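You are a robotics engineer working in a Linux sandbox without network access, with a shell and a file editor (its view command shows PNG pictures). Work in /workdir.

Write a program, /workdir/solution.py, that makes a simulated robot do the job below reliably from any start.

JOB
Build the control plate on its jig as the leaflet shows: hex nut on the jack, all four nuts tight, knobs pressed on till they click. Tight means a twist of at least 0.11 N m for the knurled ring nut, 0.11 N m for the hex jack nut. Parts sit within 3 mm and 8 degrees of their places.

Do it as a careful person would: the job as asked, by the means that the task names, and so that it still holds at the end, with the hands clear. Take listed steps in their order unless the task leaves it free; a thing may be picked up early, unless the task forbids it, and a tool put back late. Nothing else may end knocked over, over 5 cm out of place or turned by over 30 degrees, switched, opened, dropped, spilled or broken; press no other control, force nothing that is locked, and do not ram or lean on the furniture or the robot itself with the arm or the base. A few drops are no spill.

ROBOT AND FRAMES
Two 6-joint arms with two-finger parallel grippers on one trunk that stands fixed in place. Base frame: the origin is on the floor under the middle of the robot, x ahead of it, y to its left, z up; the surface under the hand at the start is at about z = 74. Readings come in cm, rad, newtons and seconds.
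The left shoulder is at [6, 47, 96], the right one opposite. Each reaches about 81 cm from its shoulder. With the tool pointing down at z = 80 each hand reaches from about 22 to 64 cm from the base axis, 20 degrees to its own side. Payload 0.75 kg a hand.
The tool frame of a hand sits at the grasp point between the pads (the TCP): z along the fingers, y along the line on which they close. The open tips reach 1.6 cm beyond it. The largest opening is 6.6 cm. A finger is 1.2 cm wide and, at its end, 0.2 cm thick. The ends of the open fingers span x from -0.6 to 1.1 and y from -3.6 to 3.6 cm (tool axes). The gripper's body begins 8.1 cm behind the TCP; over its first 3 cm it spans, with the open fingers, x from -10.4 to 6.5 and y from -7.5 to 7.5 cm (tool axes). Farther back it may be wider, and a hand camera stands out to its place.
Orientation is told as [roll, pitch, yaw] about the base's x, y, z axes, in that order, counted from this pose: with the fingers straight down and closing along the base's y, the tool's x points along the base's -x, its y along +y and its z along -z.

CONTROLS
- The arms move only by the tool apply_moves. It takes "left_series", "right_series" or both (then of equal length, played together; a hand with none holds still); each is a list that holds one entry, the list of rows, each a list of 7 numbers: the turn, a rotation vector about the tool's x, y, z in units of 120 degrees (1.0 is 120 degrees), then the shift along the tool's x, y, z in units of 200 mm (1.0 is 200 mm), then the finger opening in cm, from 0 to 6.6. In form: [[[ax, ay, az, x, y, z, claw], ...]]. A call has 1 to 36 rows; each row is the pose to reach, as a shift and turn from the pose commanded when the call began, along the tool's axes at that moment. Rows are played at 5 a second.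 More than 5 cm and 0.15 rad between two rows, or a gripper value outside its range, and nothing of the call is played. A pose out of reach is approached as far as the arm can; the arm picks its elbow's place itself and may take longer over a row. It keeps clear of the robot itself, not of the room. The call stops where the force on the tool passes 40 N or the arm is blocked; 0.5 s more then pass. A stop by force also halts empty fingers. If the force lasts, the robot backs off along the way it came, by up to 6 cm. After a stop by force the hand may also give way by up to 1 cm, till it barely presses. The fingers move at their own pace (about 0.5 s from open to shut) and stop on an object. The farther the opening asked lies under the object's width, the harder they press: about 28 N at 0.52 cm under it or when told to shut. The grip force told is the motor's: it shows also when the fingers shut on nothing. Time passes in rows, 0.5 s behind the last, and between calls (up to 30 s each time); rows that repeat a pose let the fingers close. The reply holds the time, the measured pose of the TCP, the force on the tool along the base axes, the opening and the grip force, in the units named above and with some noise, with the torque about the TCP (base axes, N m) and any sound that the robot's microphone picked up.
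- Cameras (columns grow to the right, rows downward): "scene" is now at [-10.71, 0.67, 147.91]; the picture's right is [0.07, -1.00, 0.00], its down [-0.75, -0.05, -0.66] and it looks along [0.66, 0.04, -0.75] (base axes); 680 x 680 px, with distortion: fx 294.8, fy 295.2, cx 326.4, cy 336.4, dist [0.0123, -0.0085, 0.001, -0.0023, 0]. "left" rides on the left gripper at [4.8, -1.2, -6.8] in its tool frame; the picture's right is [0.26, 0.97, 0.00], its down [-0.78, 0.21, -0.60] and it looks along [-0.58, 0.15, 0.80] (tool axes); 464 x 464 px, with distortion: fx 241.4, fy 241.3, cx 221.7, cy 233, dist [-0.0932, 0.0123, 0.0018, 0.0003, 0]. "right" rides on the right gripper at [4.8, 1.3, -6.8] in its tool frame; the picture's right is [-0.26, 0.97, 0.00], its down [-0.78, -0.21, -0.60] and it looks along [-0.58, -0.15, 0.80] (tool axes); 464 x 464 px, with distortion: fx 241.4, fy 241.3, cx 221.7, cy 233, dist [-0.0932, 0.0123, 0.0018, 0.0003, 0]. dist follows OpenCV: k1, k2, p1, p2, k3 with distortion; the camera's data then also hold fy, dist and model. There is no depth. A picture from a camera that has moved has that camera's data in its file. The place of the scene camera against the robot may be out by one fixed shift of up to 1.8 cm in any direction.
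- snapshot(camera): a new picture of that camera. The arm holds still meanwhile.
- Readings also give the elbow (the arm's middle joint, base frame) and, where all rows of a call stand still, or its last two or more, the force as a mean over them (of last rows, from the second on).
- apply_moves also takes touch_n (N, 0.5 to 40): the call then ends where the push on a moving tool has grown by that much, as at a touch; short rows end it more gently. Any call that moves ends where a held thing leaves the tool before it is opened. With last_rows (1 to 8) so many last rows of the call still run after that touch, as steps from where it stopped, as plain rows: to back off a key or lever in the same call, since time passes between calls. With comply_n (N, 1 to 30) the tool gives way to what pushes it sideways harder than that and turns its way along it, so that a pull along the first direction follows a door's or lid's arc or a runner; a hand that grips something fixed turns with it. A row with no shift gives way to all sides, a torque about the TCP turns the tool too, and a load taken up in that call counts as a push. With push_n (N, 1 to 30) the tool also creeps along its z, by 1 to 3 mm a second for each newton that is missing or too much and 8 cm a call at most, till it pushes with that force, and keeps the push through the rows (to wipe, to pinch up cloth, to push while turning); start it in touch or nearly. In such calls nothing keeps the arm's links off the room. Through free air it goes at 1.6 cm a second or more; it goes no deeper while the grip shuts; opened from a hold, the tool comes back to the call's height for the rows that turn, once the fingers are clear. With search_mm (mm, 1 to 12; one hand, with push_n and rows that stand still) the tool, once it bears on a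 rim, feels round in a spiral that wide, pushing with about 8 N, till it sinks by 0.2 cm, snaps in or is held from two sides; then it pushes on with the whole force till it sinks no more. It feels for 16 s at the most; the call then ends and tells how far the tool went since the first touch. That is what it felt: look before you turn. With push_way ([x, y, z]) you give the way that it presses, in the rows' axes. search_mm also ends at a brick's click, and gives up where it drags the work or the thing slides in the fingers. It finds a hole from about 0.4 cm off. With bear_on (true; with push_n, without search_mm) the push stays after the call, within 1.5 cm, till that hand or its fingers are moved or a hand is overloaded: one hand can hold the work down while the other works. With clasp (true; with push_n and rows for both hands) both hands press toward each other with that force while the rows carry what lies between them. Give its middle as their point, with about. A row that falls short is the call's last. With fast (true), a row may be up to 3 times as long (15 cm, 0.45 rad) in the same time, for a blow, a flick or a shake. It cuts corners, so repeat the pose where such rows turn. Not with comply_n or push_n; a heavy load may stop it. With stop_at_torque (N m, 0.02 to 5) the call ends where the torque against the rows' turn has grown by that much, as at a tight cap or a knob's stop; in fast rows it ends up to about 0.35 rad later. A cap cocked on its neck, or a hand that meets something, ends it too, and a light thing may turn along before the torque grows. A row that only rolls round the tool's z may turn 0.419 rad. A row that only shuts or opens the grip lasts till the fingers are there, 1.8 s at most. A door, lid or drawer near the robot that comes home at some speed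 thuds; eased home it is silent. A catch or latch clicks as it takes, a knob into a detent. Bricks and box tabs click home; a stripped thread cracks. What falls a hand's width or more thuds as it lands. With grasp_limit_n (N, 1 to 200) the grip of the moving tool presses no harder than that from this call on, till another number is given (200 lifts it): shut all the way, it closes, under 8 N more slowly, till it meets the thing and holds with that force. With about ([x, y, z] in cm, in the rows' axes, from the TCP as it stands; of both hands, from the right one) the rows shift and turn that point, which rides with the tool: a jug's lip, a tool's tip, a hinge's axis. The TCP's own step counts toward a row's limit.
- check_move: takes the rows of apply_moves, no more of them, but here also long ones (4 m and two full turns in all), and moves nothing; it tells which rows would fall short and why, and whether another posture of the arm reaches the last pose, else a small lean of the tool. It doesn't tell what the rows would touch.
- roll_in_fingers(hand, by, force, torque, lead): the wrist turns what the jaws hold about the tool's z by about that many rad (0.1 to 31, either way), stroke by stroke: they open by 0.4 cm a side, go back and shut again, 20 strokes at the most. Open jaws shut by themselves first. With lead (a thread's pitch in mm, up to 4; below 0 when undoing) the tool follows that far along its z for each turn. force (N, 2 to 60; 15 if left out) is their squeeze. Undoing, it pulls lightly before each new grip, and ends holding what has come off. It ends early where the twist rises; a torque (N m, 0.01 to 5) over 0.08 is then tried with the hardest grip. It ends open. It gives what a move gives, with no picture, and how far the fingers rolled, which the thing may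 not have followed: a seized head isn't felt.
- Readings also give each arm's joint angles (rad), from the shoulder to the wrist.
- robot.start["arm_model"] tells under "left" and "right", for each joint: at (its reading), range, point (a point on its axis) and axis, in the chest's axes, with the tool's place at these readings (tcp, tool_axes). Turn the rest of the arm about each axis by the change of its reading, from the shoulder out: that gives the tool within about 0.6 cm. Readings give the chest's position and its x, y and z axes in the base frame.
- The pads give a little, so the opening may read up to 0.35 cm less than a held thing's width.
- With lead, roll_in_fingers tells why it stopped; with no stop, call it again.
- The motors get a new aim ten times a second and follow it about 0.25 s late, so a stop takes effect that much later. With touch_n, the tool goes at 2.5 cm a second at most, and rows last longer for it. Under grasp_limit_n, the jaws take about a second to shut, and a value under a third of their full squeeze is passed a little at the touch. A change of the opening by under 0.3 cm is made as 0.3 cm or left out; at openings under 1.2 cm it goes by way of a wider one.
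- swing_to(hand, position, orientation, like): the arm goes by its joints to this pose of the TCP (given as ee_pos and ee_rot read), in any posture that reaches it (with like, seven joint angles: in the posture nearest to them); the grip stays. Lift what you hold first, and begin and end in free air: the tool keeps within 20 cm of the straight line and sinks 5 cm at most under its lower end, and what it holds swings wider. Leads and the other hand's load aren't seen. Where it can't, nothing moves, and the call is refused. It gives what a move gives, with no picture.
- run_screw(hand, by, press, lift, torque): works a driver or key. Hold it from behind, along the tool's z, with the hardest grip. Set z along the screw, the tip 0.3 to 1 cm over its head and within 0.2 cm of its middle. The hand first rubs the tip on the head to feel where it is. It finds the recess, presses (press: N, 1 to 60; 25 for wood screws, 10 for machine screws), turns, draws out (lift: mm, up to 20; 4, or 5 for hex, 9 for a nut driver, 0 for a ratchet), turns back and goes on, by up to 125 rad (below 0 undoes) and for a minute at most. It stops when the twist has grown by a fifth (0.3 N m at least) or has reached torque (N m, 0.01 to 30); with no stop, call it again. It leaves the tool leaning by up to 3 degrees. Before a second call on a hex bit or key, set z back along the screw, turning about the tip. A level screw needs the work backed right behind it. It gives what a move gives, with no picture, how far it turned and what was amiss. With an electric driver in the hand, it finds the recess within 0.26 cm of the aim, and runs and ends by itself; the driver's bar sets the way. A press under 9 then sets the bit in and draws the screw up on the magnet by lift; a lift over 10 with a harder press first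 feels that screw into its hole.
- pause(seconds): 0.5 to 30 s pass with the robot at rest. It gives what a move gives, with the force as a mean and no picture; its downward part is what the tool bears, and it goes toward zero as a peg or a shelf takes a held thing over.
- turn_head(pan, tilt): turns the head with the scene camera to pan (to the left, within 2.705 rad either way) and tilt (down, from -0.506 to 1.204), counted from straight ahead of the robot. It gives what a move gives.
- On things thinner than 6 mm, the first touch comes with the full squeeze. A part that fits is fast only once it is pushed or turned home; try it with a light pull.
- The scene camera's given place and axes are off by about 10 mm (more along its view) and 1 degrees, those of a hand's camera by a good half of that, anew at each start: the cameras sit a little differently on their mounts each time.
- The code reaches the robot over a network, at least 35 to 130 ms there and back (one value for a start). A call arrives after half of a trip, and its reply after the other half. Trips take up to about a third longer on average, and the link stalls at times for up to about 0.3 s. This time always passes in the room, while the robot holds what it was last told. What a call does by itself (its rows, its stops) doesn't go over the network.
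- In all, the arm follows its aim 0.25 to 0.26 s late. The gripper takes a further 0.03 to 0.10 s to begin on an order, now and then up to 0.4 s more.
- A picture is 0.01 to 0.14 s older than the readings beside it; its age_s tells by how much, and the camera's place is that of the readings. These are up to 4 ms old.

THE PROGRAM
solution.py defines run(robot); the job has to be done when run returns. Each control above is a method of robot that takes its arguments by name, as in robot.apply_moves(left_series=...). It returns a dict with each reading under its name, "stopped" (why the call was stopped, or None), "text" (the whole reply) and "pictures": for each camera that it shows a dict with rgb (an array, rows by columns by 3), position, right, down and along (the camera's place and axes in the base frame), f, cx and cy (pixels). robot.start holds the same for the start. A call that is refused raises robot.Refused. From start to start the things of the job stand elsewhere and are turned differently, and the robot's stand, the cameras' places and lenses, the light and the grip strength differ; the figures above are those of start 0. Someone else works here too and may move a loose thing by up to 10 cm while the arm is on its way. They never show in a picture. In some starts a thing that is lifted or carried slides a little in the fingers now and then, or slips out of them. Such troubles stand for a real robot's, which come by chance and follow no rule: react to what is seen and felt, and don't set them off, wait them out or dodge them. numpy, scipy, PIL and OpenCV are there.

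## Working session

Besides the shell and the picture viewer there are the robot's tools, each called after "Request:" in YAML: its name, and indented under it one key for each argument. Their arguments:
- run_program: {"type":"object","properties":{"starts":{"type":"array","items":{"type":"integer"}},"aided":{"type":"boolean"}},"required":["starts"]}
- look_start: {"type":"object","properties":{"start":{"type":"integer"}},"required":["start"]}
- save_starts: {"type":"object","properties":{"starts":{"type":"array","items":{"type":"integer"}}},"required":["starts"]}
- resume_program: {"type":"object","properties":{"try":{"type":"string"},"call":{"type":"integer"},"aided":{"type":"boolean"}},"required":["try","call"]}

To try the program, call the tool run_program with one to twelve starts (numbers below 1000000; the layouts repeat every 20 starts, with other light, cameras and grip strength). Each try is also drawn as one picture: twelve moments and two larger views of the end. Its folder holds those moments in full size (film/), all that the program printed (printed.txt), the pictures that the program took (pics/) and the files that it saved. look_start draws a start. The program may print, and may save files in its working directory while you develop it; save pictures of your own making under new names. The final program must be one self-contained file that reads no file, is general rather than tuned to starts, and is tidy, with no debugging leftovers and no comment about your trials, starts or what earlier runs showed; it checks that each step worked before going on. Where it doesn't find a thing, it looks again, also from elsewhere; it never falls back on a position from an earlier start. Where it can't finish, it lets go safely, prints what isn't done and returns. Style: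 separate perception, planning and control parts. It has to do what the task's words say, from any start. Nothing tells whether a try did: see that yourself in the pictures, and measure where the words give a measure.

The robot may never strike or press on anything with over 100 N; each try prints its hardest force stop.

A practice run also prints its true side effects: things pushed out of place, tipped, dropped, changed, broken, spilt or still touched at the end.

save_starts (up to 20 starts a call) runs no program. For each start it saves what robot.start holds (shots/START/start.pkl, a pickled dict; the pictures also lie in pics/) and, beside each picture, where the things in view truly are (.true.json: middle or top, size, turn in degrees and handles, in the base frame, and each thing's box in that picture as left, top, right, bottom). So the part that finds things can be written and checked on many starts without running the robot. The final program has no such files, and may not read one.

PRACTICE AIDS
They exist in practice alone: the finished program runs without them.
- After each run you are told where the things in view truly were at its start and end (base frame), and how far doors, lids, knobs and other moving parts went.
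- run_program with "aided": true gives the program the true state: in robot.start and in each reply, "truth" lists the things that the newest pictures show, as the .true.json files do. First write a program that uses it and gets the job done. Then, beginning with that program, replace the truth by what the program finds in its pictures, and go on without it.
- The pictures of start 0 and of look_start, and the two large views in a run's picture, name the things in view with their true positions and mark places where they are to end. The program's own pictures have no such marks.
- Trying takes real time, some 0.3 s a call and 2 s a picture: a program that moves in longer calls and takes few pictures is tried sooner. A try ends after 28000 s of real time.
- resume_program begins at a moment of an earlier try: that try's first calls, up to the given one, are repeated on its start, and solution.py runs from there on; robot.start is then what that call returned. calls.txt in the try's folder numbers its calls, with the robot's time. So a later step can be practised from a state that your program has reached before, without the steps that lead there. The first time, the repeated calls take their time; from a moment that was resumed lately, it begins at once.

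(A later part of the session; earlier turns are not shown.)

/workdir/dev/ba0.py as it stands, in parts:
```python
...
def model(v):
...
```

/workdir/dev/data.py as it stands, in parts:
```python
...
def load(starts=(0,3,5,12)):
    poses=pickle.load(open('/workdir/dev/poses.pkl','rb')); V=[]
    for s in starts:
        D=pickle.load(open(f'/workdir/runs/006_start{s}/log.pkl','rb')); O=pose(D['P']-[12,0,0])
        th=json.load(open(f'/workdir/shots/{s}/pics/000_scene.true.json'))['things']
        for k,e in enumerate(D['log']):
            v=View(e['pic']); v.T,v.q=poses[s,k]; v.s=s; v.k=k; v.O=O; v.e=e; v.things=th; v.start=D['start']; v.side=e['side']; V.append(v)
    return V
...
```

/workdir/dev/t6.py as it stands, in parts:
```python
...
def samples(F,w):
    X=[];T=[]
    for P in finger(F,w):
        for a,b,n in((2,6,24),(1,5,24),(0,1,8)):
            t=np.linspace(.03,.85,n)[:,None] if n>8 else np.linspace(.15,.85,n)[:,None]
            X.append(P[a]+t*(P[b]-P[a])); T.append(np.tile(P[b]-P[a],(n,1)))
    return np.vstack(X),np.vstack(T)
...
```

```bash
mkdir -p /workdir/src; cd /workdir/src; cat > 1_geometry.py <<'E'
import cv2
import numpy as np
from scipy.spatial import ConvexHull
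from scipy.spatial.transform import Rotation

X_AXIS, Y_AXIS, UP = np.eye(3)
deg = np.radians
norm = np.linalg.norm


class Trouble(Exception):
    """A step did not work."""


# ============================================================ geometry

def turn(vector):
    return cv2.Rodrigues(np.asarray(vector, float).reshape(3, 1))[0]


def turn_vector(R):
    return Rotation.from_matrix(R).as_rotvec()


def pose(position=(0, 0, 0), R=None):
    T = np.eye(4)
    T[:3, 3] = position
    if R is not None:
        T[:3, :3] = R
    return T


def upright(position, yaw=0.0):
    return pose(position, turn(UP * yaw))


def inverse(T):
    return pose(-T[:3, :3].T @ T[:3, 3], T[:3, :3].T)


def carry(T, points):
    return np.asarray(points, float) @ T[:3, :3].T + T[:3, 3]


def twist(step, pivot):
    """The motion that turns by step[3:] about pivot and shifts by step[:3]."""
    R = turn(step[3:])
    return pose(pivot - R @ pivot + step[:3], R)


def untwist(T, pivot):
    return np.r_[carry(T, pivot) - pivot, turn_vector(T[:3, :3])]


def shifted(T, shift):
    return pose(shift) @ T


def unit(v):
    return v / (norm(v, axis=-1, keepdims=True) + 1e-12)


def wrap(angle, period=2 * np.pi):
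    return (angle + period / 2) % period - period / 2


def yaw_of(T):
    return np.arctan2(T[1, 0] - T[0, 1], T[0, 0] + T[1, 1])


def tilt_of(T):
    return np.arccos(np.clip(T[2, 2], -1, 1))


def circle(radius, x=0.0, y=0.0, sides=24):
    a = np.arange(sides) * 2 * np.pi / sides
    if sides > 6:
        radius *= 1 + (np.pi / sides) ** 2 / 3
    return np.c_[x + radius * np.cos(a), y + radius * np.sin(a)]


def rectangle(x0, x1, y0, y1):
    return np.array([[x0, y0], [x1, y0], [x1, y1], [x0, y1]], float)


def level(outline, z):
    return np.c_[outline, np.full(len(outline), z)]


class Solid:
    """A convex body, with sample points along its edges and along rims drawn on its faces."""

    def __init__(self, corners, tone=None, step=0.25, rims=()):
        self.corners, self.tone = np.asarray(corners, float), tone
        hull = ConvexHull(self.corners)
        faces = hull.equations
        self.planes = faces[np.unique(faces.round(6), axis=0, return_index=True)[1]]
        self.middle = self.corners.mean(0)
        self.radius = norm(self.corners - self.middle, axis=1).max()
        edges = []
        for i, (simplex, neighbours) in enumerate(zip(hull.simplices, hull.neighbors)):
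            for k, j in enumerate(neighbours):
                if i < j and faces[i, :3] @ faces[j, :3] < 0.99999:
                    edges.append((*self.corners[np.delete(simplex, k)], faces[i, :3], faces[j, :3]))
        for rim, normal in rims:
            edges += [(a, b, normal, normal) for a, b in zip(rim, np.roll(rim, 1, 0))]
        points, spans, normals = [], [], []
        for a, b, n1, n2 in edges:
            count = max(1, int(norm(b - a) / step + 0.8))
            points += [a + (b - a) * (k + 0.5) / count for k in range(count)]
            spans += [(b - a) / count] * count
            normals += [(n1, n2)] * count
        self.points, self.spans, self.normals = map(np.array, (points, spans, normals))
        bend = (self.normals[:, 0] * self.normals[:, 1]).sum(1)
        self.sharp = (bend < 0.7) | (bend > 0.99999)

    def shows(self, eye):
        """Which edge samples are outline or crease as seen from eye."""
        front = np.einsum("nkj,nj->nk", self.normals, eye - self.points) > 0
        return (front[:, 0] != front[:, 1]) | (front[:, 0] & self.sharp)

    def entry(self, eye, points, margin=0.0):
        """The share of the way from eye to each point at which it enters the solid, else inf."""
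        way = points - eye
        t = np.clip(way @ (self.middle - eye) / (way * way).sum(1), 0, 1)
        near = norm(eye + t[:, None] * way - self.middle, axis=1) < self.radius + 2 * margin + 0.02
        share = np.full(len(points), np.inf)
        if near.any():
            rate = way[near] @ self.planes[:, :3].T
            t = -(self.planes[:, :3] @ eye + self.planes[:, 3] - margin) / np.where(rate == 0, 1e-12, rate)
            first, last = np.where(rate < 0, t, 0).max(1), np.where(rate >= 0, t, 1).min(1)
            share[near] = np.where(first < np.minimum(last, 1), first, np.inf)
        return share

    def distance(self, points):
        return (points @ self.planes[:, :3].T + self.planes[:, 3]).max(1)


def prism(outline, z0, z1, tone=None, holes=(), step=0.25, through=False):
    rims = [(level(h, z1), UP) for h in holes] + [(level(h, z0), -UP) for h in holes if through]
    return Solid(np.vstack([level(outline, z0), level(outline, z1)]), tone, step, rims)


def lathe(profile, tone, step=0.15):
    return Solid(np.vstack([level(circle(r), z) for r, z in profile]), tone, step)


class Shape:
    """A rigid body made of convex solids."""

    def __init__(self, solids):
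        self.solids = solids
        self.points = np.vstack([s.points for s in solids])
        self.spans = np.vstack([s.spans for s in solids])
        self.corners = np.vstack([s.corners for s in solids])
        self.middle = (self.corners.min(0) + self.corners.max(0)) / 2
        self.radius = norm(self.corners - self.middle, axis=1).max()

    def entries(self, eye, points, margin=0.0):
        return np.array([s.entry(eye, points, margin) for s in self.solids])

    def hides(self, eye, points, margin=0.0):
        way = unit(points - eye)
        near = norm(np.cross(way, self.middle - eye), axis=1) < self.radius + 2 * margin + 0.02
        hidden = np.zeros(len(points), bool)
        if near.any():
            hidden[near] = np.isfinite(self.entries(eye, points[near], margin)).any(0)
        return hidden

    def shows(self, eye):
        index = np.flatnonzero(np.concatenate([s.shows(eye) for s in self.solids]))
        return index[~self.hides(eye, self.points[index], -0.004)]

    def distance(self, points):
        return np.min([s.distance(points) for s in self.solids], axis=0)

E
cat > 2_models.py <<'E'

# ============================================================ the station and its parts
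# The work frame has its origin on the bench under the middle of the jig, x away from the robot.

POST_Y = (6.3, 2.1, -2.1, -6.3)             # three pots and the jack
BLOCK_TOP, LOW_BLOCK_TOP, BOARD_TOP = 2.48, 1.64, 0.5
POT_FLOOR, JACK_FLOOR = 1.7, 0.8
PLATE_SEAT = 3.0
PLATE_STAND = np.array([12.0, 0.0, 1.7])
PEG_X = (-2.6, 1.8, 6.2, 10.6)
WASHER_PEG_Y, NUT_PEG_Y, PEG_TOP = -15.9, -21.5, 1.6
BOARD = (-5.97, 13.97, -23.97, -13.03)


def jig_solids():
    screws = [circle(0.32, x, y, 12) for x in (-2.2, 2.2) for y in (-10.41, 10.41)]
    pockets = [circle(1.24, 0, y, 32) for y in POST_Y[:3]]
    socket = rectangle(-0.86, 0.86, POST_Y[3] - 1.01, POST_Y[3] + 1.01)
    pins = [prism(circle(0.12, -1.77, y + side, 8), BLOCK_TOP, 2.97, "brass")
            for y in POST_Y[:3] for side in (-1.05, 1.05)]
    return [prism(rectangle(-3.39, 3.39, -11.48, 11.48), 0, 0.77, "walnut", screws, 0.4),
            prism(rectangle(-2.59, 2.59, -4.2, 8.6), 0.77, BLOCK_TOP - 0.02, "walnut", pockets, 0.4),
            prism(rectangle(-1.97, 1.97, -8.58, -4.2), 0.77, LOW_BLOCK_TOP - 0.02, "walnut", [socket], 0.3),
            *pins]


def board_solids():
    screws = [circle(0.32, x, y, 12) for x in (-5.3, 13.3) for y in (-23.29, -13.7)]
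    solids = [prism(rectangle(*BOARD), 0, BOARD_TOP - 0.02, "wood", screws, 0.5)]
    for x in PEG_X:
        for y in (WASHER_PEG_Y, NUT_PEG_Y):
            solids += [prism(circle(0.58, x, y, 12), BOARD_TOP, PEG_TOP - 0.04, "wood", step=0.4),
                       prism(circle(0.27, x, y, 8), PEG_TOP - 0.04, 1.92, "wood", step=0.4)]
    return solids


def pot_solids():
    lugs = [prism(rectangle(-2.49, -1.96, y - 0.145, y + 0.145), 0.9, 0.97, "brass", step=0.15)
            for y in (-0.52, 0, 0.52)]
    return [prism(circle(1.2, sides=32), 0, 1.08, "steel"),
            prism(circle(0.82), 1.08, 1.28, "steel"),
            lathe([(0.447, 1.28), (0.447, 1.9), (0.3, 2.08)], "steel"),
            prism(circle(0.275, sides=16), 2.08, 3.18, "brass", step=0.15),
            prism(rectangle(-1.96, -0.8, -0.79, 0.79), 0.9, 1.03, "orange", step=0.15), *lugs]


def jack_solids():
    return [prism(rectangle(-0.78, 0.78, -0.93, 0.93), 0, 2.09, "black", step=0.15),
            prism(circle(0.795), 2.09, 2.2, "steel"),
            lathe([(0.445, 2.2), (0.445, 2.85), (0.34, 3.05)], "steel"),
            prism(circle(0.275, sides=16), 3.0, 3.1, "black")]


def plate_solids():
    a = np.linspace(0, np.pi, 17)
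    end = np.c_[1.8 * np.cos(a), 7.6 + 1.8 * np.sin(a)]
    holes = [circle(0.48, 0, y, 16) for y in POST_Y] + [circle(0.18, 0, y, 10) for y in (-8.51, 8.51)]
    return [prism(np.vstack([end, -end]), 0, 0.2, "steel", holes, 0.4, through=True)]


def ring_solids(outline, hole, height, tone):
    return [prism(outline, 0, height, tone, [circle(hole, sides=20)], 0.15, through=True)]


class Kind:
    """A sort of part: its shape, where the finger tips take it and how it may be turned."""

    def __init__(self, name, solids, grip_height, grip_width, period=None, flips=False):
        self.name, self.shape = name, Shape(solids)
        self.grip_height, self.grip_width = grip_height, grip_width
        self.period = period            # turn after which it looks the same; None if round
        self.flips = flips              # the same either way up
        self.height = self.shape.corners[:, 2].max()


STATION = Shape(jig_solids() + board_solids())
STAND = Shape([prism(rectangle(10.4, 13.6, -8.55, 8.55), 0, 0.2, "wood", step=0.5),
               prism(rectangle(11.2, 12.8, -7.6, 7.6), 0.2, 1.7, "wood", step=0.5)])
POT = Kind("pot", pot_solids(), 1.55, 0.89, 2 * np.pi)
JACK = Kind("jack", jack_solids(), 2.47, 0.89, np.pi)
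PLATE = Kind("plate", plate_solids(), -0.2, 3.6, np.pi, flips=True)
WASHER = Kind("washer", ring_solids(circle(0.89, sides=32), 0.48, 0.15, "brass"), 0.0, 1.8, flips=True)
RING_NUT = Kind("ring nut", ring_solids(circle(0.83, sides=32), 0.45, 0.4, "black"), 0.12, 1.7, flips=True)
HEX_NUT = Kind("hex nut", ring_solids(circle(0.866, sides=6), 0.46, 0.4, "steel"), 0.12, 1.5, np.pi / 3, True)
KNOB = Kind("knob", [lathe([(0.98, 0), (0.98, 1.4)], "cream"),
                     lathe([(0.93, 1.4), (0.75, 1.63), (0.35, 1.78)], "cream")], 0.7, 2.0)

# The hand, in its tool frame.
TIP_Z, TIP_X0, TIP_X1 = 1.55, -0.1, 0.87
TIP = np.array([(TIP_X0 + TIP_X1) / 2, 0, TIP_Z])
FINGER_END = np.array([(TIP_X1, 0, TIP_Z), (TIP_X0, 0, TIP_Z), (TIP_X1, 0.21, TIP_Z), (TIP_X0, 0.21, TIP_Z),
                       (1.68, 0.39, -2.5), (-1.56, 0.39, -2.5), (1.68, 1.99, -2.5), (-1.56, 1.2, -2.5)])
FINGER_ROOT = np.vstack([FINGER_END[4:], [(3.4, 0.7, -5.5), (3.4, 3.2, -5.5), (-2.6, 0.7, -5.5), (-2.6, 2.6, -5.5),
                                          (2.0, 0.8, -8.1), (2.0, 3.2, -8.1), (-2.6, 0.8, -8.1), (-2.6, 3.2, -8.1)]])
HAND_BODY = Shape([prism(rectangle(-2.8, 3.0, -7.5, 7.5), -13, -8.1, step=1.5),
                   prism(rectangle(3.0, 6.5, -2.8, 2.8), -11, -6.6, step=1.5),
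                   prism(rectangle(-10.4, -2.8, -2.6, 2.6), -13, -8.1, step=1.5)])
FINGER = Shape([Solid(FINGER_END, "black", 0.12), Solid(FINGER_ROOT, "black", 1.0)])
OTHER_FINGER = Shape([Solid(s.corners * [1, -1, 1], "black", step) for s, step in zip(FINGER.solids, (0.12, 1.0))])


def fingers_at(tool, opening):
    """Both fingers as (shape, pose)."""
    return [(FINGER, tool @ pose((0, opening / 2, 0))), (OTHER_FINGER, tool @ pose((0, -opening / 2, 0)))]

E
cat > 3_view.py <<'E'

# ============================================================ perception: fitting shapes to a picture

class View:
    """One picture with its camera."""

    def __init__(self, picture):
        self.rgb = picture["rgb"]
        self.focal = np.array([picture["f"], picture.get("fy", picture["f"])])
        self.centre = np.array([picture["cx"], picture["cy"]])
        self.lens = np.array(picture.get("dist", np.zeros(5)), float)
        axes = np.c_[picture["right"], picture["down"], picture["along"]]
        self.told = pose(picture["position"], Rotation.from_matrix(axes).as_matrix())
        self.T = self.told.copy()
        self.size = np.array(self.rgb.shape[1::-1])
        self.screens = []               # (shape, pose) of what may stand in front of anything
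        self.soft = cv2.GaussianBlur(self.rgb.astype(np.float32), (0, 0), 0.7)
        self.image = self.soft @ np.float32([[0.33, 1, 0], [0.34, -1, 0.8], [0.33, 0, -0.8]])
        light = self.image[..., 0]
        self.light = cv2.GaussianBlur(light, (0, 0), 2) + 0.25 * np.percentile(light, 70)
        self.slopes = [cv2.Sobel(self.image, -1, *d) / 8 / self.light[..., None] for d in ((1, 0), (0, 1))]

    @property
    def eye(self):
        return self.T[:3, 3]

    def pixels(self, points):
        local = (points - self.eye) @ self.T[:3, :3]
        p = local[..., :2] / np.maximum(local[..., 2:], 0.1)
        r2 = np.minimum((p * p).sum(-1, keepdims=True), 6)
        k1, k2, p1, p2, k3 = self.lens
        bent = p * (1 + r2 * (k1 + r2 * (k2 + r2 * k3)))
        bent += 2 * p[..., :1] * p[..., 1:] * [p1, p2] + (r2 + 2 * p * p) * [p2, p1]
        return bent * self.focal + self.centre

    def rays(self, pixels):
        seen = (np.asarray(pixels, float) - self.centre) / self.focal
        p = cv2.undistortPointsIter(seen.reshape(-1, 1, 2), np.eye(3), self.lens, None, None, (3, 30, 1e-7))[:, 0]
        return unit(np.c_[p, np.ones(len(p))] @ self.T[:3, :3].T)

    def ground(self, pixels, z):
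        rays = self.rays(pixels)
        return self.eye + rays * (z - self.eye[2]) / np.minimum(rays[:, 2:], -1e-3)

    def read(self, image, pixels):
        grid = pixels.reshape(len(pixels), -1, 2).astype(np.float32)
        values = cv2.remap(image, grid, None, cv2.INTER_LINEAR, borderMode=cv2.BORDER_REPLICATE)
        return values.reshape(pixels.shape[:-1] + image.shape[2:])

    def sees(self, points, others=(), margin=0.06):
        """Which points lie in the picture with nothing in front of them."""
        pixels = self.pixels(points)
        free = ((pixels > 4) & (pixels < self.size - 5)).all(1)
        for group, slack in ((self.screens, margin), (others, -0.004)):
            for shape, T in group:
                if free.any():
                    back = inverse(T)
                    free[free] = ~shape.hides(carry(back, self.eye), carry(back, points[free]), slack)
        return free

    def visible(self, shape, T, others=()):
        index = shape.shows(carry(inverse(T), self.eye))
        return index[self.sees(carry(T, shape.points[index]), others)]

    def trace(self, shape, T, index):
        """Place, pixel, normal in the picture and weight of the given edge samples."""
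        points = carry(T, shape.points[index])
        pixels = self.pixels(points)
        run = (self.pixels(points + 0.1 * shape.spans[index] @ T[:3, :3].T) - pixels) * 10
        return points, pixels, unit(run[:, ::-1] * [-1, 1]), np.minimum(norm(run, axis=1) / 2.5, 1)

    def crispness(self, pixels, normals):
        """How clearly an edge runs across the normals at these pixels, from -1 to 1."""
        gx, gy = (self.read(slope, pixels) for slope in self.slopes)
        nx, ny = normals[..., :1], normals[..., 1:]
        across, along = norm(gx * nx + gy * ny, axis=-1), norm(gy * nx - gx * ny, axis=-1)
        return (across - along) / (across + along + 0.05)

    def nearest_edges(self, pixels, normals, reach):
        """Offset along each normal to the most likely edge, and the trust in it from 0 to 1."""
        span = max(2, np.ceil(2 * reach)) + 1
        t = np.arange(-span, span + 0.01, 0.5)
        line = pixels[:, None] + t[:, None] * normals[:, None]
        side = (normals[:, ::-1] * [-1, 1])[:, None]
        profile = sum(self.read(self.image, line + k * side) for k in (-1, 0, 1)) / 3
        slope = norm(profile[:, 2:] - profile[:, :-2], axis=2)
        before, here, after = slope[:, :-2], slope[:, 1:-1], slope[:, 2:]
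        peak = (here > before) & (here >= after)
        offset = t[2:-2] + peak * 0.25 * (before - after) / np.minimum(before - 2 * here + after, -1e-6)
        contrast = (here / self.read(self.light, pixels)[:, None]) ** 2
        trust = peak * contrast / (contrast + 0.04 ** 2) * np.exp(-0.5 * (offset / reach) ** 2)
        best = np.arange(len(pixels)), trust.argmax(1)
        return offset[best], trust[best]

    def leverage(self, points, normals, pivot):
        """Pixels moved along the normals for each unit of a twist about pivot."""
        here = self.pixels(points)
        rate = np.stack([((self.pixels(points + 1e-3 * e) - here) * normals).sum(1) for e in np.eye(3)], 1) * 1e3
        return np.c_[rate, np.cross(points - pivot, rate)]


class Fit:
    """A fitted pose T, the share of its outline found, how much outline that is, and what it tells."""

    def __init__(self, T, score=0.0, amount=0.0, information=np.zeros((6, 6))):
        self.T, self.score, self.amount, self.information = T, score, amount, information


FINE = (2, 1.5, 1, 0.8, 0.8)
WIDE = (5, 4, 3, 3) + FINE


def fit_shape(view, shape, expected, spread, pivot, others=(), reaches=FINE, start=None, keep=None):
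    """Fit the edges of a shape; spread is the covariance of a twist of its expected pose about pivot."""
    T = expected if start is None else start
    prior = np.linalg.inv(spread)
    step = untwist(T @ inverse(expected), pivot)
    for k, reach in enumerate(reaches):
        if k % 3 == 0:
            index = view.visible(shape, T, others)
            index = index if keep is None else index[keep[index]]
            if len(index) < 6:
                return Fit(T)
        points, pixels, normals, weight = view.trace(shape, T, index)
        offset, trust = view.nearest_edges(pixels, normals, reach)
        J = view.leverage(points, normals, pivot + step[:3])
        weighted = J.T * trust * weight / (0.5 + reach / 2) ** 2
        information = weighted @ J
        step = step + np.linalg.solve(information + prior, weighted @ offset - prior @ step)
        T = twist(step, pivot) @ expected
    return Fit(T, trust @ weight / weight.sum(), weight.sum(), information)


def best_shift(view, pixels, normals, weight, radius, step=1.5):
    """The shift in the picture that lays a traced outline best on edges, and how well."""
    thinned = np.diff(np.floor(np.r_[0, np.cumsum(weight)] * min(1, 250 / weight.sum()))) > 0
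    if thinned.sum() < 5:
        return np.zeros(2), 0.0
    grid = np.arange(-np.ceil(radius / step), np.ceil(radius / step) + 1) * step
    shifts = np.stack(np.meshgrid(grid, grid), -1).reshape(-1, 2)
    scores = view.crispness(pixels[thinned, None] + shifts, normals[thinned, None]).mean(0)
    return shifts[scores.argmax()], scores.max()


def swing_onto(view, shape, T, radius, rolls=(0,), others=()):
    """Swing a shape about the eye until its outline lies on edges."""
    index = view.visible(shape, T, others)
    if len(index) < 6:
        return T
    middle = carry(T, shape.points[index].mean(0))
    sight = unit(middle - view.eye)
    rolled = [twist(np.r_[0, 0, 0, sight * roll], view.eye) @ T for roll in rolls]
    tries = [best_shift(view, *view.trace(shape, R, index)[1:], radius) for R in rolled]
    best = int(np.argmax([score for _, score in tries]))
    ray = view.rays(view.pixels(middle) + tries[best][0])[0]
    return twist(np.r_[0, 0, 0, np.cross(sight, ray)], view.eye) @ rolled[best]

E
cat > 5_arm.py <<'E'

# ============================================================ control: one arm

FLANGE = np.array([[0, 0, 1.0], [0, 1, 0], [-1, 0, 0]])
FINGERS_DOWN = np.diag([-1.0, 1, -1])
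JOINT_AXES = (UP, Y_AXIS, Y_AXIS, X_AXIS, Y_AXIS, X_AXIS)
FULL_OPEN = 6.6


class Linkage:
    """The arm's kinematics. Joints: waist, shoulder, elbow bend, forearm roll, wrist pitch, wrist roll."""

    def __init__(self, model, chest):
        points = np.array(model["point"], float)
        self.shoulder = points[1] + chest
        self.upper, self.fore = norm(points[3] - points[1]), norm(points[5] - points[3])
        self.hand = norm(model["tcp"] - points[5])
        rise = np.arcsin((points[3, 2] - points[1, 2]) / self.upper)
        if (points[3] - points[1])[:2] @ (points[5] - points[1])[:2] < 0:
            rise = np.pi - rise
        self.lowest = model["range"][1][1] - model["at"][1] - rise
        self.roll_limit = model["range"][6][1]

    def chain(self, q):
        """Tool pose, and the axis and a point of each joint."""
        R, at, axes, points = np.eye(3), self.shoulder, [], []
        for axis, angle, length in zip(JOINT_AXES, q, (0, self.upper, self.fore, 0, 0, self.hand)):
            axes.append(R @ axis)
            points.append(at)
            R = R @ turn(axis * angle)
            at = at + R[:, 0] * length
        return pose(at, R @ FLANGE), np.array(axes), np.array(points)

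    def tool(self, q):
        return self.chain(q)[0]

    def joints(self, T):
        """Joint angles for a tool pose; beyond reach the elbow is straight."""
        wrist = T[:3, 3] - self.hand * T[:3, 2] - self.shoulder
        waist = np.arctan2(wrist[1], wrist[0])
        cosine = (wrist @ wrist - self.upper ** 2 - self.fore ** 2) / (2 * self.upper * self.fore)
        bend = np.arccos(np.clip(cosine, -1, 1))
        shoulder = (-np.arctan2(wrist[2], norm(wrist[:2]))
                    - np.arctan2(self.fore * np.sin(bend), self.upper + self.fore * np.cos(bend)))
        M = (turn(UP * waist) @ turn(Y_AXIS * (shoulder + bend))).T @ T[:3, :3] @ FLANGE.T
        return np.array([waist, shoulder, bend, np.arctan2(M[1, 0], -M[2, 0]),
                         np.arccos(np.clip(M[0, 0], -1, 1)), np.arctan2(M[0, 1], M[0, 2])])

    def slack(self, q):
        """The smallest angle left to a limit or a singular posture."""
        return min(self.lowest - 0.04 - q[1], (q[2] - 0.36) / 2, 2.7 - q[2], 1.5 - abs(q[3]),
                   q[4] - 0.3, 2.1 - q[4], self.roll_limit - 0.12 - abs(q[5]))


class Calibration:
    """Kalman filter for where the arm truly is: its base, its joints' zeros and its camera's mount."""

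    SIGHTING = np.diag(np.square([0.02] * 3 + [0.0008] * 3))

    def __init__(self, linkage, base, mount):
        self.linkage, self.base, self.mount = linkage, base, mount.copy()
        self.zeros = np.zeros(6)
        self.spread = np.diag(np.square([2.0, 2.0, 0.7, 0.006, 0.006, 0.05]
                                        + [0.02, 0.012, 0.012, 0.045, 0.04, 0.055] + [0.45] * 3 + [0.008] * 3))

    def tool(self, q):
        return self.base @ self.linkage.tool(q + self.zeros)

    def joints(self, T):
        return self.linkage.joints(inverse(self.base) @ T) - self.zeros

    def rates(self, q, pivot):
        """The twist of the camera about pivot for each unit of each unknown."""
        tool, axes, points = self.linkage.chain(q + self.zeros)
        axes, points, camera = axes @ self.base[:3, :3].T, carry(self.base, points), self.base @ tool @ self.mount
        frame = (self.base @ tool)[:3, :3].T

        def spins(directions, through):
            return np.c_[np.cross(directions, pivot - through), directions]

        def slides(directions):
            return np.c_[directions, np.zeros((3, 3))]

        return np.vstack([slides(np.eye(3)), spins(np.eye(3), np.zeros(3)), spins(axes, points),
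                          slides(frame), spins(frame, camera[:3, 3])]).T

    def doubt(self, q, pivot):
        J = self.rates(q, pivot)
        return J @ self.spread @ J.T + self.SIGHTING

    def absorb(self, J, error, noise):
        gain = self.spread @ J.T @ np.linalg.inv(J @ self.spread @ J.T + noise)
        step = gain @ error
        self.spread = self.spread - gain @ J @ self.spread
        self.spread = (self.spread + self.spread.T) / 2
        self.base = twist(step[:6], np.zeros(3)) @ self.base
        self.zeros = self.zeros + step[6:12]
        self.mount = twist(step[12:], self.mount[:3, 3]) @ self.mount

    def learn_camera(self, q, camera, information, pivot):
        """Take in a measured camera pose."""
        self.spread[:3, :3] += np.eye(3) * 0.012 ** 2
        noise = np.linalg.inv(information + 1e-3 * np.eye(6)) + self.SIGHTING
        error = untwist(camera @ inverse(self.tool(q) @ self.mount), pivot)
        self.absorb(self.rates(q, pivot), error, noise)

    def learn_mount(self, mount, information):
        """Take in a measured pose of the camera in the tool frame."""
        noise = np.linalg.inv(information + 1e-3 * np.eye(6)) + self.SIGHTING / 2
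        self.absorb(np.eye(18)[12:], untwist(mount @ inverse(self.mount), self.mount[:3, 3]), noise)


class Arm:
    """Moves one arm in the work frame, making up for the friction of its joints."""

    def __init__(self, robot, side):
        self.robot, self.side = robot, side
        self.linkage = Linkage(robot.start["arm_model"][side], np.array(robot.start["chest position"]))
        self.take(robot.start)
        self.told_mount = inverse(self.linkage.tool(self.q)) @ View(robot.start["pictures"][side]).told
        self.cal = Calibration(self.linkage, np.eye(4), self.told_mount)
        self.order = self.q.copy()      # the joint angles last commanded
        self.claw, self.squeeze = FULL_OPEN, 200
        # How far each joint stays off its order after it has moved up (row 0) or down (row 1).
        self.lag = np.array([[-4, -9, -12, -3, -5, -5], [4, 30, 11, 5, 7, 5]]) * 1e-3

    def take(self, reply):
        R = Rotation.from_euler("xyz", reply[self.side + "_ee_rot"]).as_matrix() @ FINGERS_DOWN
        self.q = self.linkage.joints(pose(reply[self.side + "_ee_pos"], R))
        self.opening = reply[self.side + "_width"]
        self.force = np.array(reply[self.side + "_force"])
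        self.moment = np.array(reply[self.side + "_moment"])
        self.reply = reply

    @property
    def tool(self):
        return self.cal.tool(self.q)

    def reaches(self, T):
        return self.linkage.slack(self.cal.joints(T)) > 0

    def snapshot(self):
        view = View(self.robot.snapshot(camera=self.side)["pictures"][self.side])
        self.q = view.q = self.linkage.joints(view.told @ inverse(self.told_mount))
        view.opening = self.opening
        self.locate(view)
        return view

    def locate(self, view):
        """Set a view's camera and fingers from the calibration."""
        view.tool = self.cal.tool(view.q)
        view.T = view.tool @ self.cal.mount
        view.screens = fingers_at(view.tool, view.opening)

    def play(self, orders, claw=None, **options):
        """Command a list of joint angles, one for each row."""
        self.claw = self.claw if claw is None else float(np.clip(claw, 0, FULL_OPEN))
        poses, last = [], self.order
        for order in orders:
            step = untwist(inverse(self.linkage.tool(last)) @ self.linkage.tool(order), np.zeros(3))
            parts = int(max(norm(step[:3]) / 4.2, norm(step[3:]) / 0.135)) + 1
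            poses += [last + (order - last) * (k + 1) / parts for k in range(parts)]
            last = order
        while poses:
            back, rows = inverse(self.linkage.tool(self.order)), []
            for order in poses[:36]:
                step = untwist(back @ self.linkage.tool(order), np.zeros(3))
                if rows and norm(step[3:]) > 2.6:
                    break
                rows.append([*map(float, step[3:] / deg(120)), *map(float, step[:3] / 20), self.claw])
            reply = self.robot.apply_moves(**{self.side + "_series": [rows]}, **options)
            self.order, poses = poses[len(rows) - 1], poses[len(rows):]
            self.take(reply)
            if reply["stopped"]:
                self.order = self.q.copy()
                return reply["stopped"]
        return None

    def path(self, goals, pace):
        """Joint angles along straight lines of the tool through the goals."""
        route, q = [], self.q
        for goal in goals:
            start, end = self.cal.tool(q), self.cal.joints(goal)
            if self.linkage.slack(end) < -0.05:
                raise Trouble("out of reach")
            count = int(max(norm(goal[:3, 3] - start[:3, 3]) / pace, abs(end[5] - q[5]) / 0.125,
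                            norm(goal[:3, 2] - start[:3, 2]) / 0.08)) + 1
            for share in np.arange(1, count + 1) / count:
                axis = unit(start[:3, 2] + share * (goal[:3, 2] - start[:3, 2]))
                side = unit(np.cross(axis, X_AXIS))
                joints = self.cal.joints(pose(start[:3, 3] + share * (goal[:3, 3] - start[:3, 3]),
                                              np.c_[np.cross(side, axis), side, axis]))
                joints[5] = q[5] + share * (end[5] - q[5])
                route.append(joints)
            q = end
        return route

    def follow(self, route, claw=None, free=True, hold=1, **options):
        """Run through joint angles, ordering each joint ahead by its lag."""
        start, at, order = self.q, self.q.copy(), self.order.copy()
        heading, orders = np.zeros(6), []
        for q in route:
            moves = abs(q - at) > 4e-4
            heading = np.where(moves, np.sign(q - at), heading)
            order = np.where(moves, q - np.where(heading > 0, *self.lag), order)
            at = np.where(moves, q, at)
            orders.append(order)
        stopped = self.play(orders + orders[-1:] * hold, claw, **options)
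        if free and not stopped:
            for j in np.flatnonzero(heading):
                row, gone = int(heading[j] < 0), (self.q[j] - start[j]) * heading[j]
                lag = self.q[j] - self.order[j]
                if abs(gone) > 2e-3 or (self.lag[row, j] - lag) * heading[j] > 0:
                    self.lag[row, j] += np.clip(0.8 * (lag - self.lag[row, j]), -0.008, 0.008)
        return stopped

    def move(self, *goals, claw=None, pace=2.5):
        """Go through tool poses in free air."""
        if self.follow(self.path(goals, pace), claw):
            raise Trouble("the arm was stopped")

    def settle(self, goal, point=TIP, sideways=0.025, height=0.06, tries=7):
        """Correct until a point of the tool is where the goal puts it."""
        for _ in range(tries):
            miss = carry(goal, point) - carry(self.tool, point)
            angle = norm(turn_vector(goal[:3, :3] @ self.tool[:3, :3].T))
            if norm(miss[:2]) < sideways and abs(miss[2]) < height and angle < 0.012:
                return True
            self.move(goal, pace=0.6)
        return False

    def grip(self, opening, squeeze=None):
        """Move the fingers alone."""
        options = {}
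        if squeeze is not None and squeeze != self.squeeze:
            self.squeeze = options["grasp_limit_n"] = squeeze
        self.play([self.order], opening, **options)

E
cat > ../dev/build.sh <<'E'
#!/bin/bash
cd /workdir; cat src/[0-9]*.py > dev/core.py
E
chmod +x ../dev/build.sh
cat > 6_see.py <<'E'

def sight_fingers(arm, view):
    """Refine the camera's mount from the outline of the fingers."""
    cal = arm.cal
    ends = Shape([Solid(carry(T, shape.solids[0].corners), step=0.12)
                  for shape, T in fingers_at(np.eye(4), view.opening)])
    view.T, view.screens = cal.mount.copy(), []
    front = np.vstack([np.einsum("nkj,nj->nk", s.normals, view.eye - s.points) > 0 for s in ends.solids])
    keep = (front[:, 0] != front[:, 1]) & (ends.points[:, 2] > -1.8)
    spread = cal.spread[12:, 12:] + cal.SIGHTING
    starts = [np.eye(4)]
    if spread[:3, :3].trace() > 0.2 ** 2:
        sight, index = unit(TIP - view.eye), np.flatnonzero(keep)
        starts = []
        for depth in (-0.9, -0.45, 0, 0.45, 0.9):
            T = pose(sight * depth)
            shift, _ = best_shift(view, *view.trace(ends, T, index)[1:], 40)
            tip = carry(T, TIP)
            starts.append(shifted(T, view.eye + view.rays(view.pixels(tip) + shift)[0] * norm(tip - view.eye) - tip))
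    fit = max((fit_shape(view, ends, np.eye(4), spread, view.eye, reaches=WIDE, start=T, keep=keep) for T in starts),
              key=lambda f: f.score)
    if fit.score > 0.6:
        cal.learn_mount(inverse(fit.T) @ view.T, fit.information / 4)
    arm.locate(view)
    return fit.score


def sight_station(arm, view, others=()):
    """Refine the calibration from the jig and the peg board; tells whether they were seen."""
    cal = arm.cal
    index = view.visible(STATION, np.eye(4), others)
    if len(index) < 60:
        return 0
    pivot = STATION.points[index].mean(0)
    doubt = cal.doubt(view.q, pivot)
    points, _, normals, _ = view.trace(STATION, np.eye(4), index)
    J = view.leverage(points, normals, pivot)
    blur = np.sqrt(np.percentile(((J @ doubt) * J).sum(1), 80))
    start = None
    if blur > 1.5:
        sight = unit(pivot - view.eye)
        roll = 2.5 * np.sqrt(sight @ doubt[3:, 3:] @ sight)
        rolls = np.linspace(-roll, roll, 2 * int(roll / 0.03) + 1) if roll > 0.03 else (0,)
        start = swing_onto(view, STATION, np.eye(4), min(3 * blur, 50), rolls, others)
    reaches = (6, 5, 4) + WIDE if blur > 3 else WIDE if blur > 0.7 else FINE
    fit = fit_shape(view, STATION, np.eye(4), doubt * 2, pivot, others, reaches, start)
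    if fit.score > 0.55 and fit.amount > 40:
        # Undo the pull of the prior, so that the filter does not count it twice.
        step = untwist(fit.T, pivot)
        information = fit.information / 4
        step += np.linalg.solve(fit.information + 1e-3 * np.eye(6), np.linalg.solve(doubt * 2, step))
        cal.learn_camera(view.q, inverse(twist(step, pivot)) @ view.T, information, pivot)
        arm.locate(view)
    print('   station', arm.side, round(blur,1), round(fit.score,2), int(fit.amount), untwist(fit.T,pivot).round(3))
    return fit.score
E
cd /workdir; dev/build.sh; cat > dev/t8.py <<'E'
import sys,pickle,time; sys.path.insert(0,'/workdir/dev')
from core import *
np.set_printoptions(precision=3,suppress=True,linewidth=200)
CAL=pickle.load(open('dev/cal.pkl','rb'))
for s in (0,5):
    D=pickle.load(open(f'runs/006_start{s}/log.pkl','rb')); F=pickle.load(open(f'runs/007_start{s}/log.pkl','rb'))['log']
    class R: start=D['start']
    for side in('left','right'):
        A=Arm(R,side); A.cal.base=pose(-(D['P']-[12,0,0])+[.5,-.5,0])
        def mk(e):
            v=View(e['pic']); v.q=A.linkage.joints(v.told@inverse(A.told_mount)); v.opening=e['r'][side+'_width']; A.locate(v); return v
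        for e in [e for e in F if e['side']==side][:4]:
            t=time.time(); print('fingers',round(sight_fingers(A,mk(e)),2),A.cal.mount[:3,3],CAL[s,side][1][:3,3],round(time.time()-t,2))
        for e in [e for e in D['log'] if e['side']==side][:14]:
            t=time.time(); sight_station(A,mk(e))
        print(np.degrees(A.cal.zeros),A.cal.mount[:3,3],time.time()-t)
E
OMP_NUM_THREADS=1 python3 dev/t8.py
```

```text
fingers 0.97 [ 4.497 -0.878 -6.508] [ 4.463 -0.927 -6.477] 0.44
fingers 0.95 [ 4.502 -0.892 -6.51 ] [ 4.463 -0.927 -6.477] 0.04
fingers 0.96 [ 4.502 -0.898 -6.507] [ 4.463 -0.927 -6.477] 0.04
fingers 0.95 [ 4.503 -0.903 -6.505] [ 4.463 -0.927 -6.477] 0.04
   station left 30.6 0.64 853 [ 0.973 -0.45  -0.008  0.004 -0.031 -0.056]
   station left 1.7 0.74 544 [-0.105 -0.02  -0.178  0.012 -0.019 -0.002]
   station left 1.2 0.8 397 [-0.002  0.031 -0.067  0.007 -0.001 -0.002]
   station left 1.0 0.81 517 [ 0.088 -0.102 -0.029  0.003  0.004  0.001]
   station left 0.5 0.78 630 [-0.074 -0.024 -0.031  0.01   0.001 -0.002]
   station left 0.7 0.73 788 [ 0.045 -0.006 -0.034  0.005  0.002 -0.001]
   station left 0.5 0.71 732 [ 0.052  0.002 -0.032  0.004 -0.002 -0.   ]
   station left 0.7 0.75 494 [-0.022 -0.045  0.025  0.002 -0.003 -0.   ]
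   station left 0.4 0.73 784 [-0.008 -0.014 -0.017  0.002  0.    -0.   ]
   station left 0.4 0.82 559 [ 0.005  0.043 -0.014  0.001 -0.003  0.001]
   station left 0.3 0.7 831 [-0.027 -0.021  0.04   0.001 -0.    -0.   ]
   station left 0.4 0.75 672 [ 0.007  0.015 -0.001 -0.     0.002 -0.001]
   station left 0.4 0.76 684 [-0.02   0.01  -0.034  0.     0.001  0.001]
   station left 0.4 0.73 707 [ 0.013  0.02  -0.003 -0.002  0.002 -0.001]
[ 0.031 -0.176 -0.1   -2.352  1.092 -2.186] [ 4.512 -0.926 -6.478] 0.060753822326660156
fingers 0.9 [ 4.599  1.345 -6.668] [ 4.545  1.297 -6.688] 0.38
fingers 0.93 [ 4.6    1.354 -6.668] [ 4.545  1.297 -6.688] 0.03
fingers 0.94 [ 4.6    1.354 -6.663] [ 4.545  1.297 -6.688] 0.03
fingers 0.87 [ 4.6    1.355 -6.662] [ 4.545  1.297 -6.688] 0.04
   station right 30.4 0.61 895 [ 1.13  -0.938  0.036 -0.004 -0.015 -0.045]
   station right 2.3 0.64 1014 [-0.163  0.122  0.054  0.001 -0.001 -0.   ]
   station right 1.2 0.63 759 [ 0.013  0.096  0.034 -0.004  0.001 -0.001]
   station right 1.7 0.6 626 [-0.01   0.002 -0.022  0.    -0.     0.   ]
   station right 0.5 0.63 584 [ 0.066  0.001 -0.     0.001 -0.001  0.   ]
   station right 0.4 0.62 918 [ 0.013  0.017 -0.006 -0.    -0.    -0.   ]
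   station right 0.5 0.59 646 [-0.025  0.058  0.009  0.    -0.001 -0.001]
   station right 0.5 0.64 1097 [ 0.017  0.002 -0.003 -0.    -0.001 -0.   ]
   station right 0.6 0.62 711 [ 0.043  0.028 -0.021  0.001  0.002 -0.   ]
   station right 0.4 0.59 646 [-0.038  0.012  0.004  0.    -0.002 -0.002]
   station right 0.7 0.66 706 [-0.046 -0.108 -0.017 -0.     0.002 -0.001]
   station right 0.6 0.49 451 [-0.022 -0.037  0.017 -0.    -0.001  0.   ]
   station right 0.3 0.63 761 [-0.001 -0.023 -0.008 -0.    -0.001  0.   ]
   station right 0.3 0.61 607 [-0.012 -0.017 -0.003  0.    -0.001  0.001]
[-0.669  0.09   0.092  1.285 -0.191 -3.422] [ 4.597  1.399 -6.627] 0.059551239013671875
fingers 0.97 [ 5.048 -1.391 -6.592] [ 5.048 -1.3   -6.591] 0.29
fingers 0.95 [ 5.045 -1.381 -6.59 ] [ 5.048 -1.3   -6.591] 0.03
fingers 0.95 [ 5.045 -1.375 -6.593] [ 5.048 -1.3   -6.591] 0.02
fingers 0.89 [ 5.047 -1.368 -6.595] [ 5.048 -1.3   -6.591] 0.03
   station left 26.0 0.75 544 [ 1.971  1.436 -0.594  0.052 -0.017  0.066]
   station left 5.1 0.7 892 [-0.028  0.021  0.204 -0.016  0.014  0.001]
   station left 1.6 0.69 739 [-0.102  0.216 -0.357  0.005  0.005 -0.003]
   station left 0.5 0.79 609 [-0.07  -0.06   0.127  0.    -0.001  0.   ]
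   station left 0.3 0.79 549 [ 0.054 -0.052  0.094  0.002 -0.003 -0.   ]
   station left 0.4 0.68 713 [ 0.242 -0.178  0.15  -0.002 -0.008 -0.002]
   station left 0.4 0.81 642 [-0.053 -0.122  0.111  0.002  0.002  0.   ]
   station left 0.5 0.79 583 [-0.111  0.027  0.013  0.002  0.001  0.001]
   station left 0.3 0.83 429 [ 0.034 -0.01   0.049  0.001 -0.002  0.   ]
   station left 0.5 0.74 919 [ 0.082 -0.082  0.139 -0.    -0.003  0.002]
   station left 0.3 0.71 481 [ 0.005  0.073 -0.065  0.     0.     0.001]
   station left 0.6 0.71 825 [-0.057  0.068  0.023  0.002  0.001  0.002]
   station left 0.3 0.17 582 [-0.013  0.007 -0.003 -0.     0.     0.001]
   station left 0.4 0.7 814 [ 0.075 -0.108  0.097 -0.005 -0.003 -0.002]
[ 0.072 -0.539  0.374 -1.966 -1.869  4.227] [ 5.032 -1.392 -6.584] 0.04205751419067383
fingers 0.94 [ 5.527  1.546 -7.092] [ 5.511  1.519 -6.971] 0.27
fingers 0.95 [ 5.534  1.55  -7.091] [ 5.511  1.519 -6.971] 0.02
fingers 0.93 [ 5.535  1.561 -7.087] [ 5.511  1.519 -6.971] 0.03
fingers 0.9 [ 5.535  1.573 -7.083] [ 5.511  1.519 -6.971] 0.02
   station right 26.0 0.76 904 [-0.525 -1.125 -0.169 -0.004  0.051 -0.016]
   station right 3.6 0.72 702 [ 0.14   0.012  0.106  0.002 -0.003 -0.004]
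   station right 1.9 0.66 752 [ 0.023 -0.224 -0.099 -0.007 -0.004  0.002]
   station right 0.9 0.69 721 [-0.012  0.067 -0.018 -0.001  0.002 -0.   ]
   station right 0.7 0.66 922 [-0.082 -0.065  0.043  0.002  0.001 -0.001]
   station right 0.4 0.72 781 [-0.072  0.018  0.049  0.002  0.001  0.001]
   station right 0.7 0.64 680 [-0.033  0.013  0.048 -0.     0.001  0.   ]
   station right 0.4 0.71 898 [ 0.022  0.034  0.032 -0.001  0.001 -0.001]
   station right 0.3 0.73 1105 [-0.002 -0.059 -0.005 -0.001 -0.001  0.001]
   station right 0.4 0.72 881 [ 0.016 -0.016  0.005 -0.001 -0.003 -0.001]
   station right 0.3 0.73 870 [ 0.016 -0.008 -0.022 -0.001 -0.    -0.   ]
   station right 0.5 0.78 777 [-0.007  0.036 -0.022 -0.001  0.    -0.001]
   station right 0.4 0.78 944 [-0.005 -0.022 -0.026 -0.     0.001 -0.   ]
   station right 0.4 0.71 922 [-0.026  0.001 -0.006  0.    -0.002  0.001]
[ 1.032 -0.082  0.656 -1.716 -2.779 -0.146] [ 5.523  1.627 -7.008] 0.06255984306335449
```

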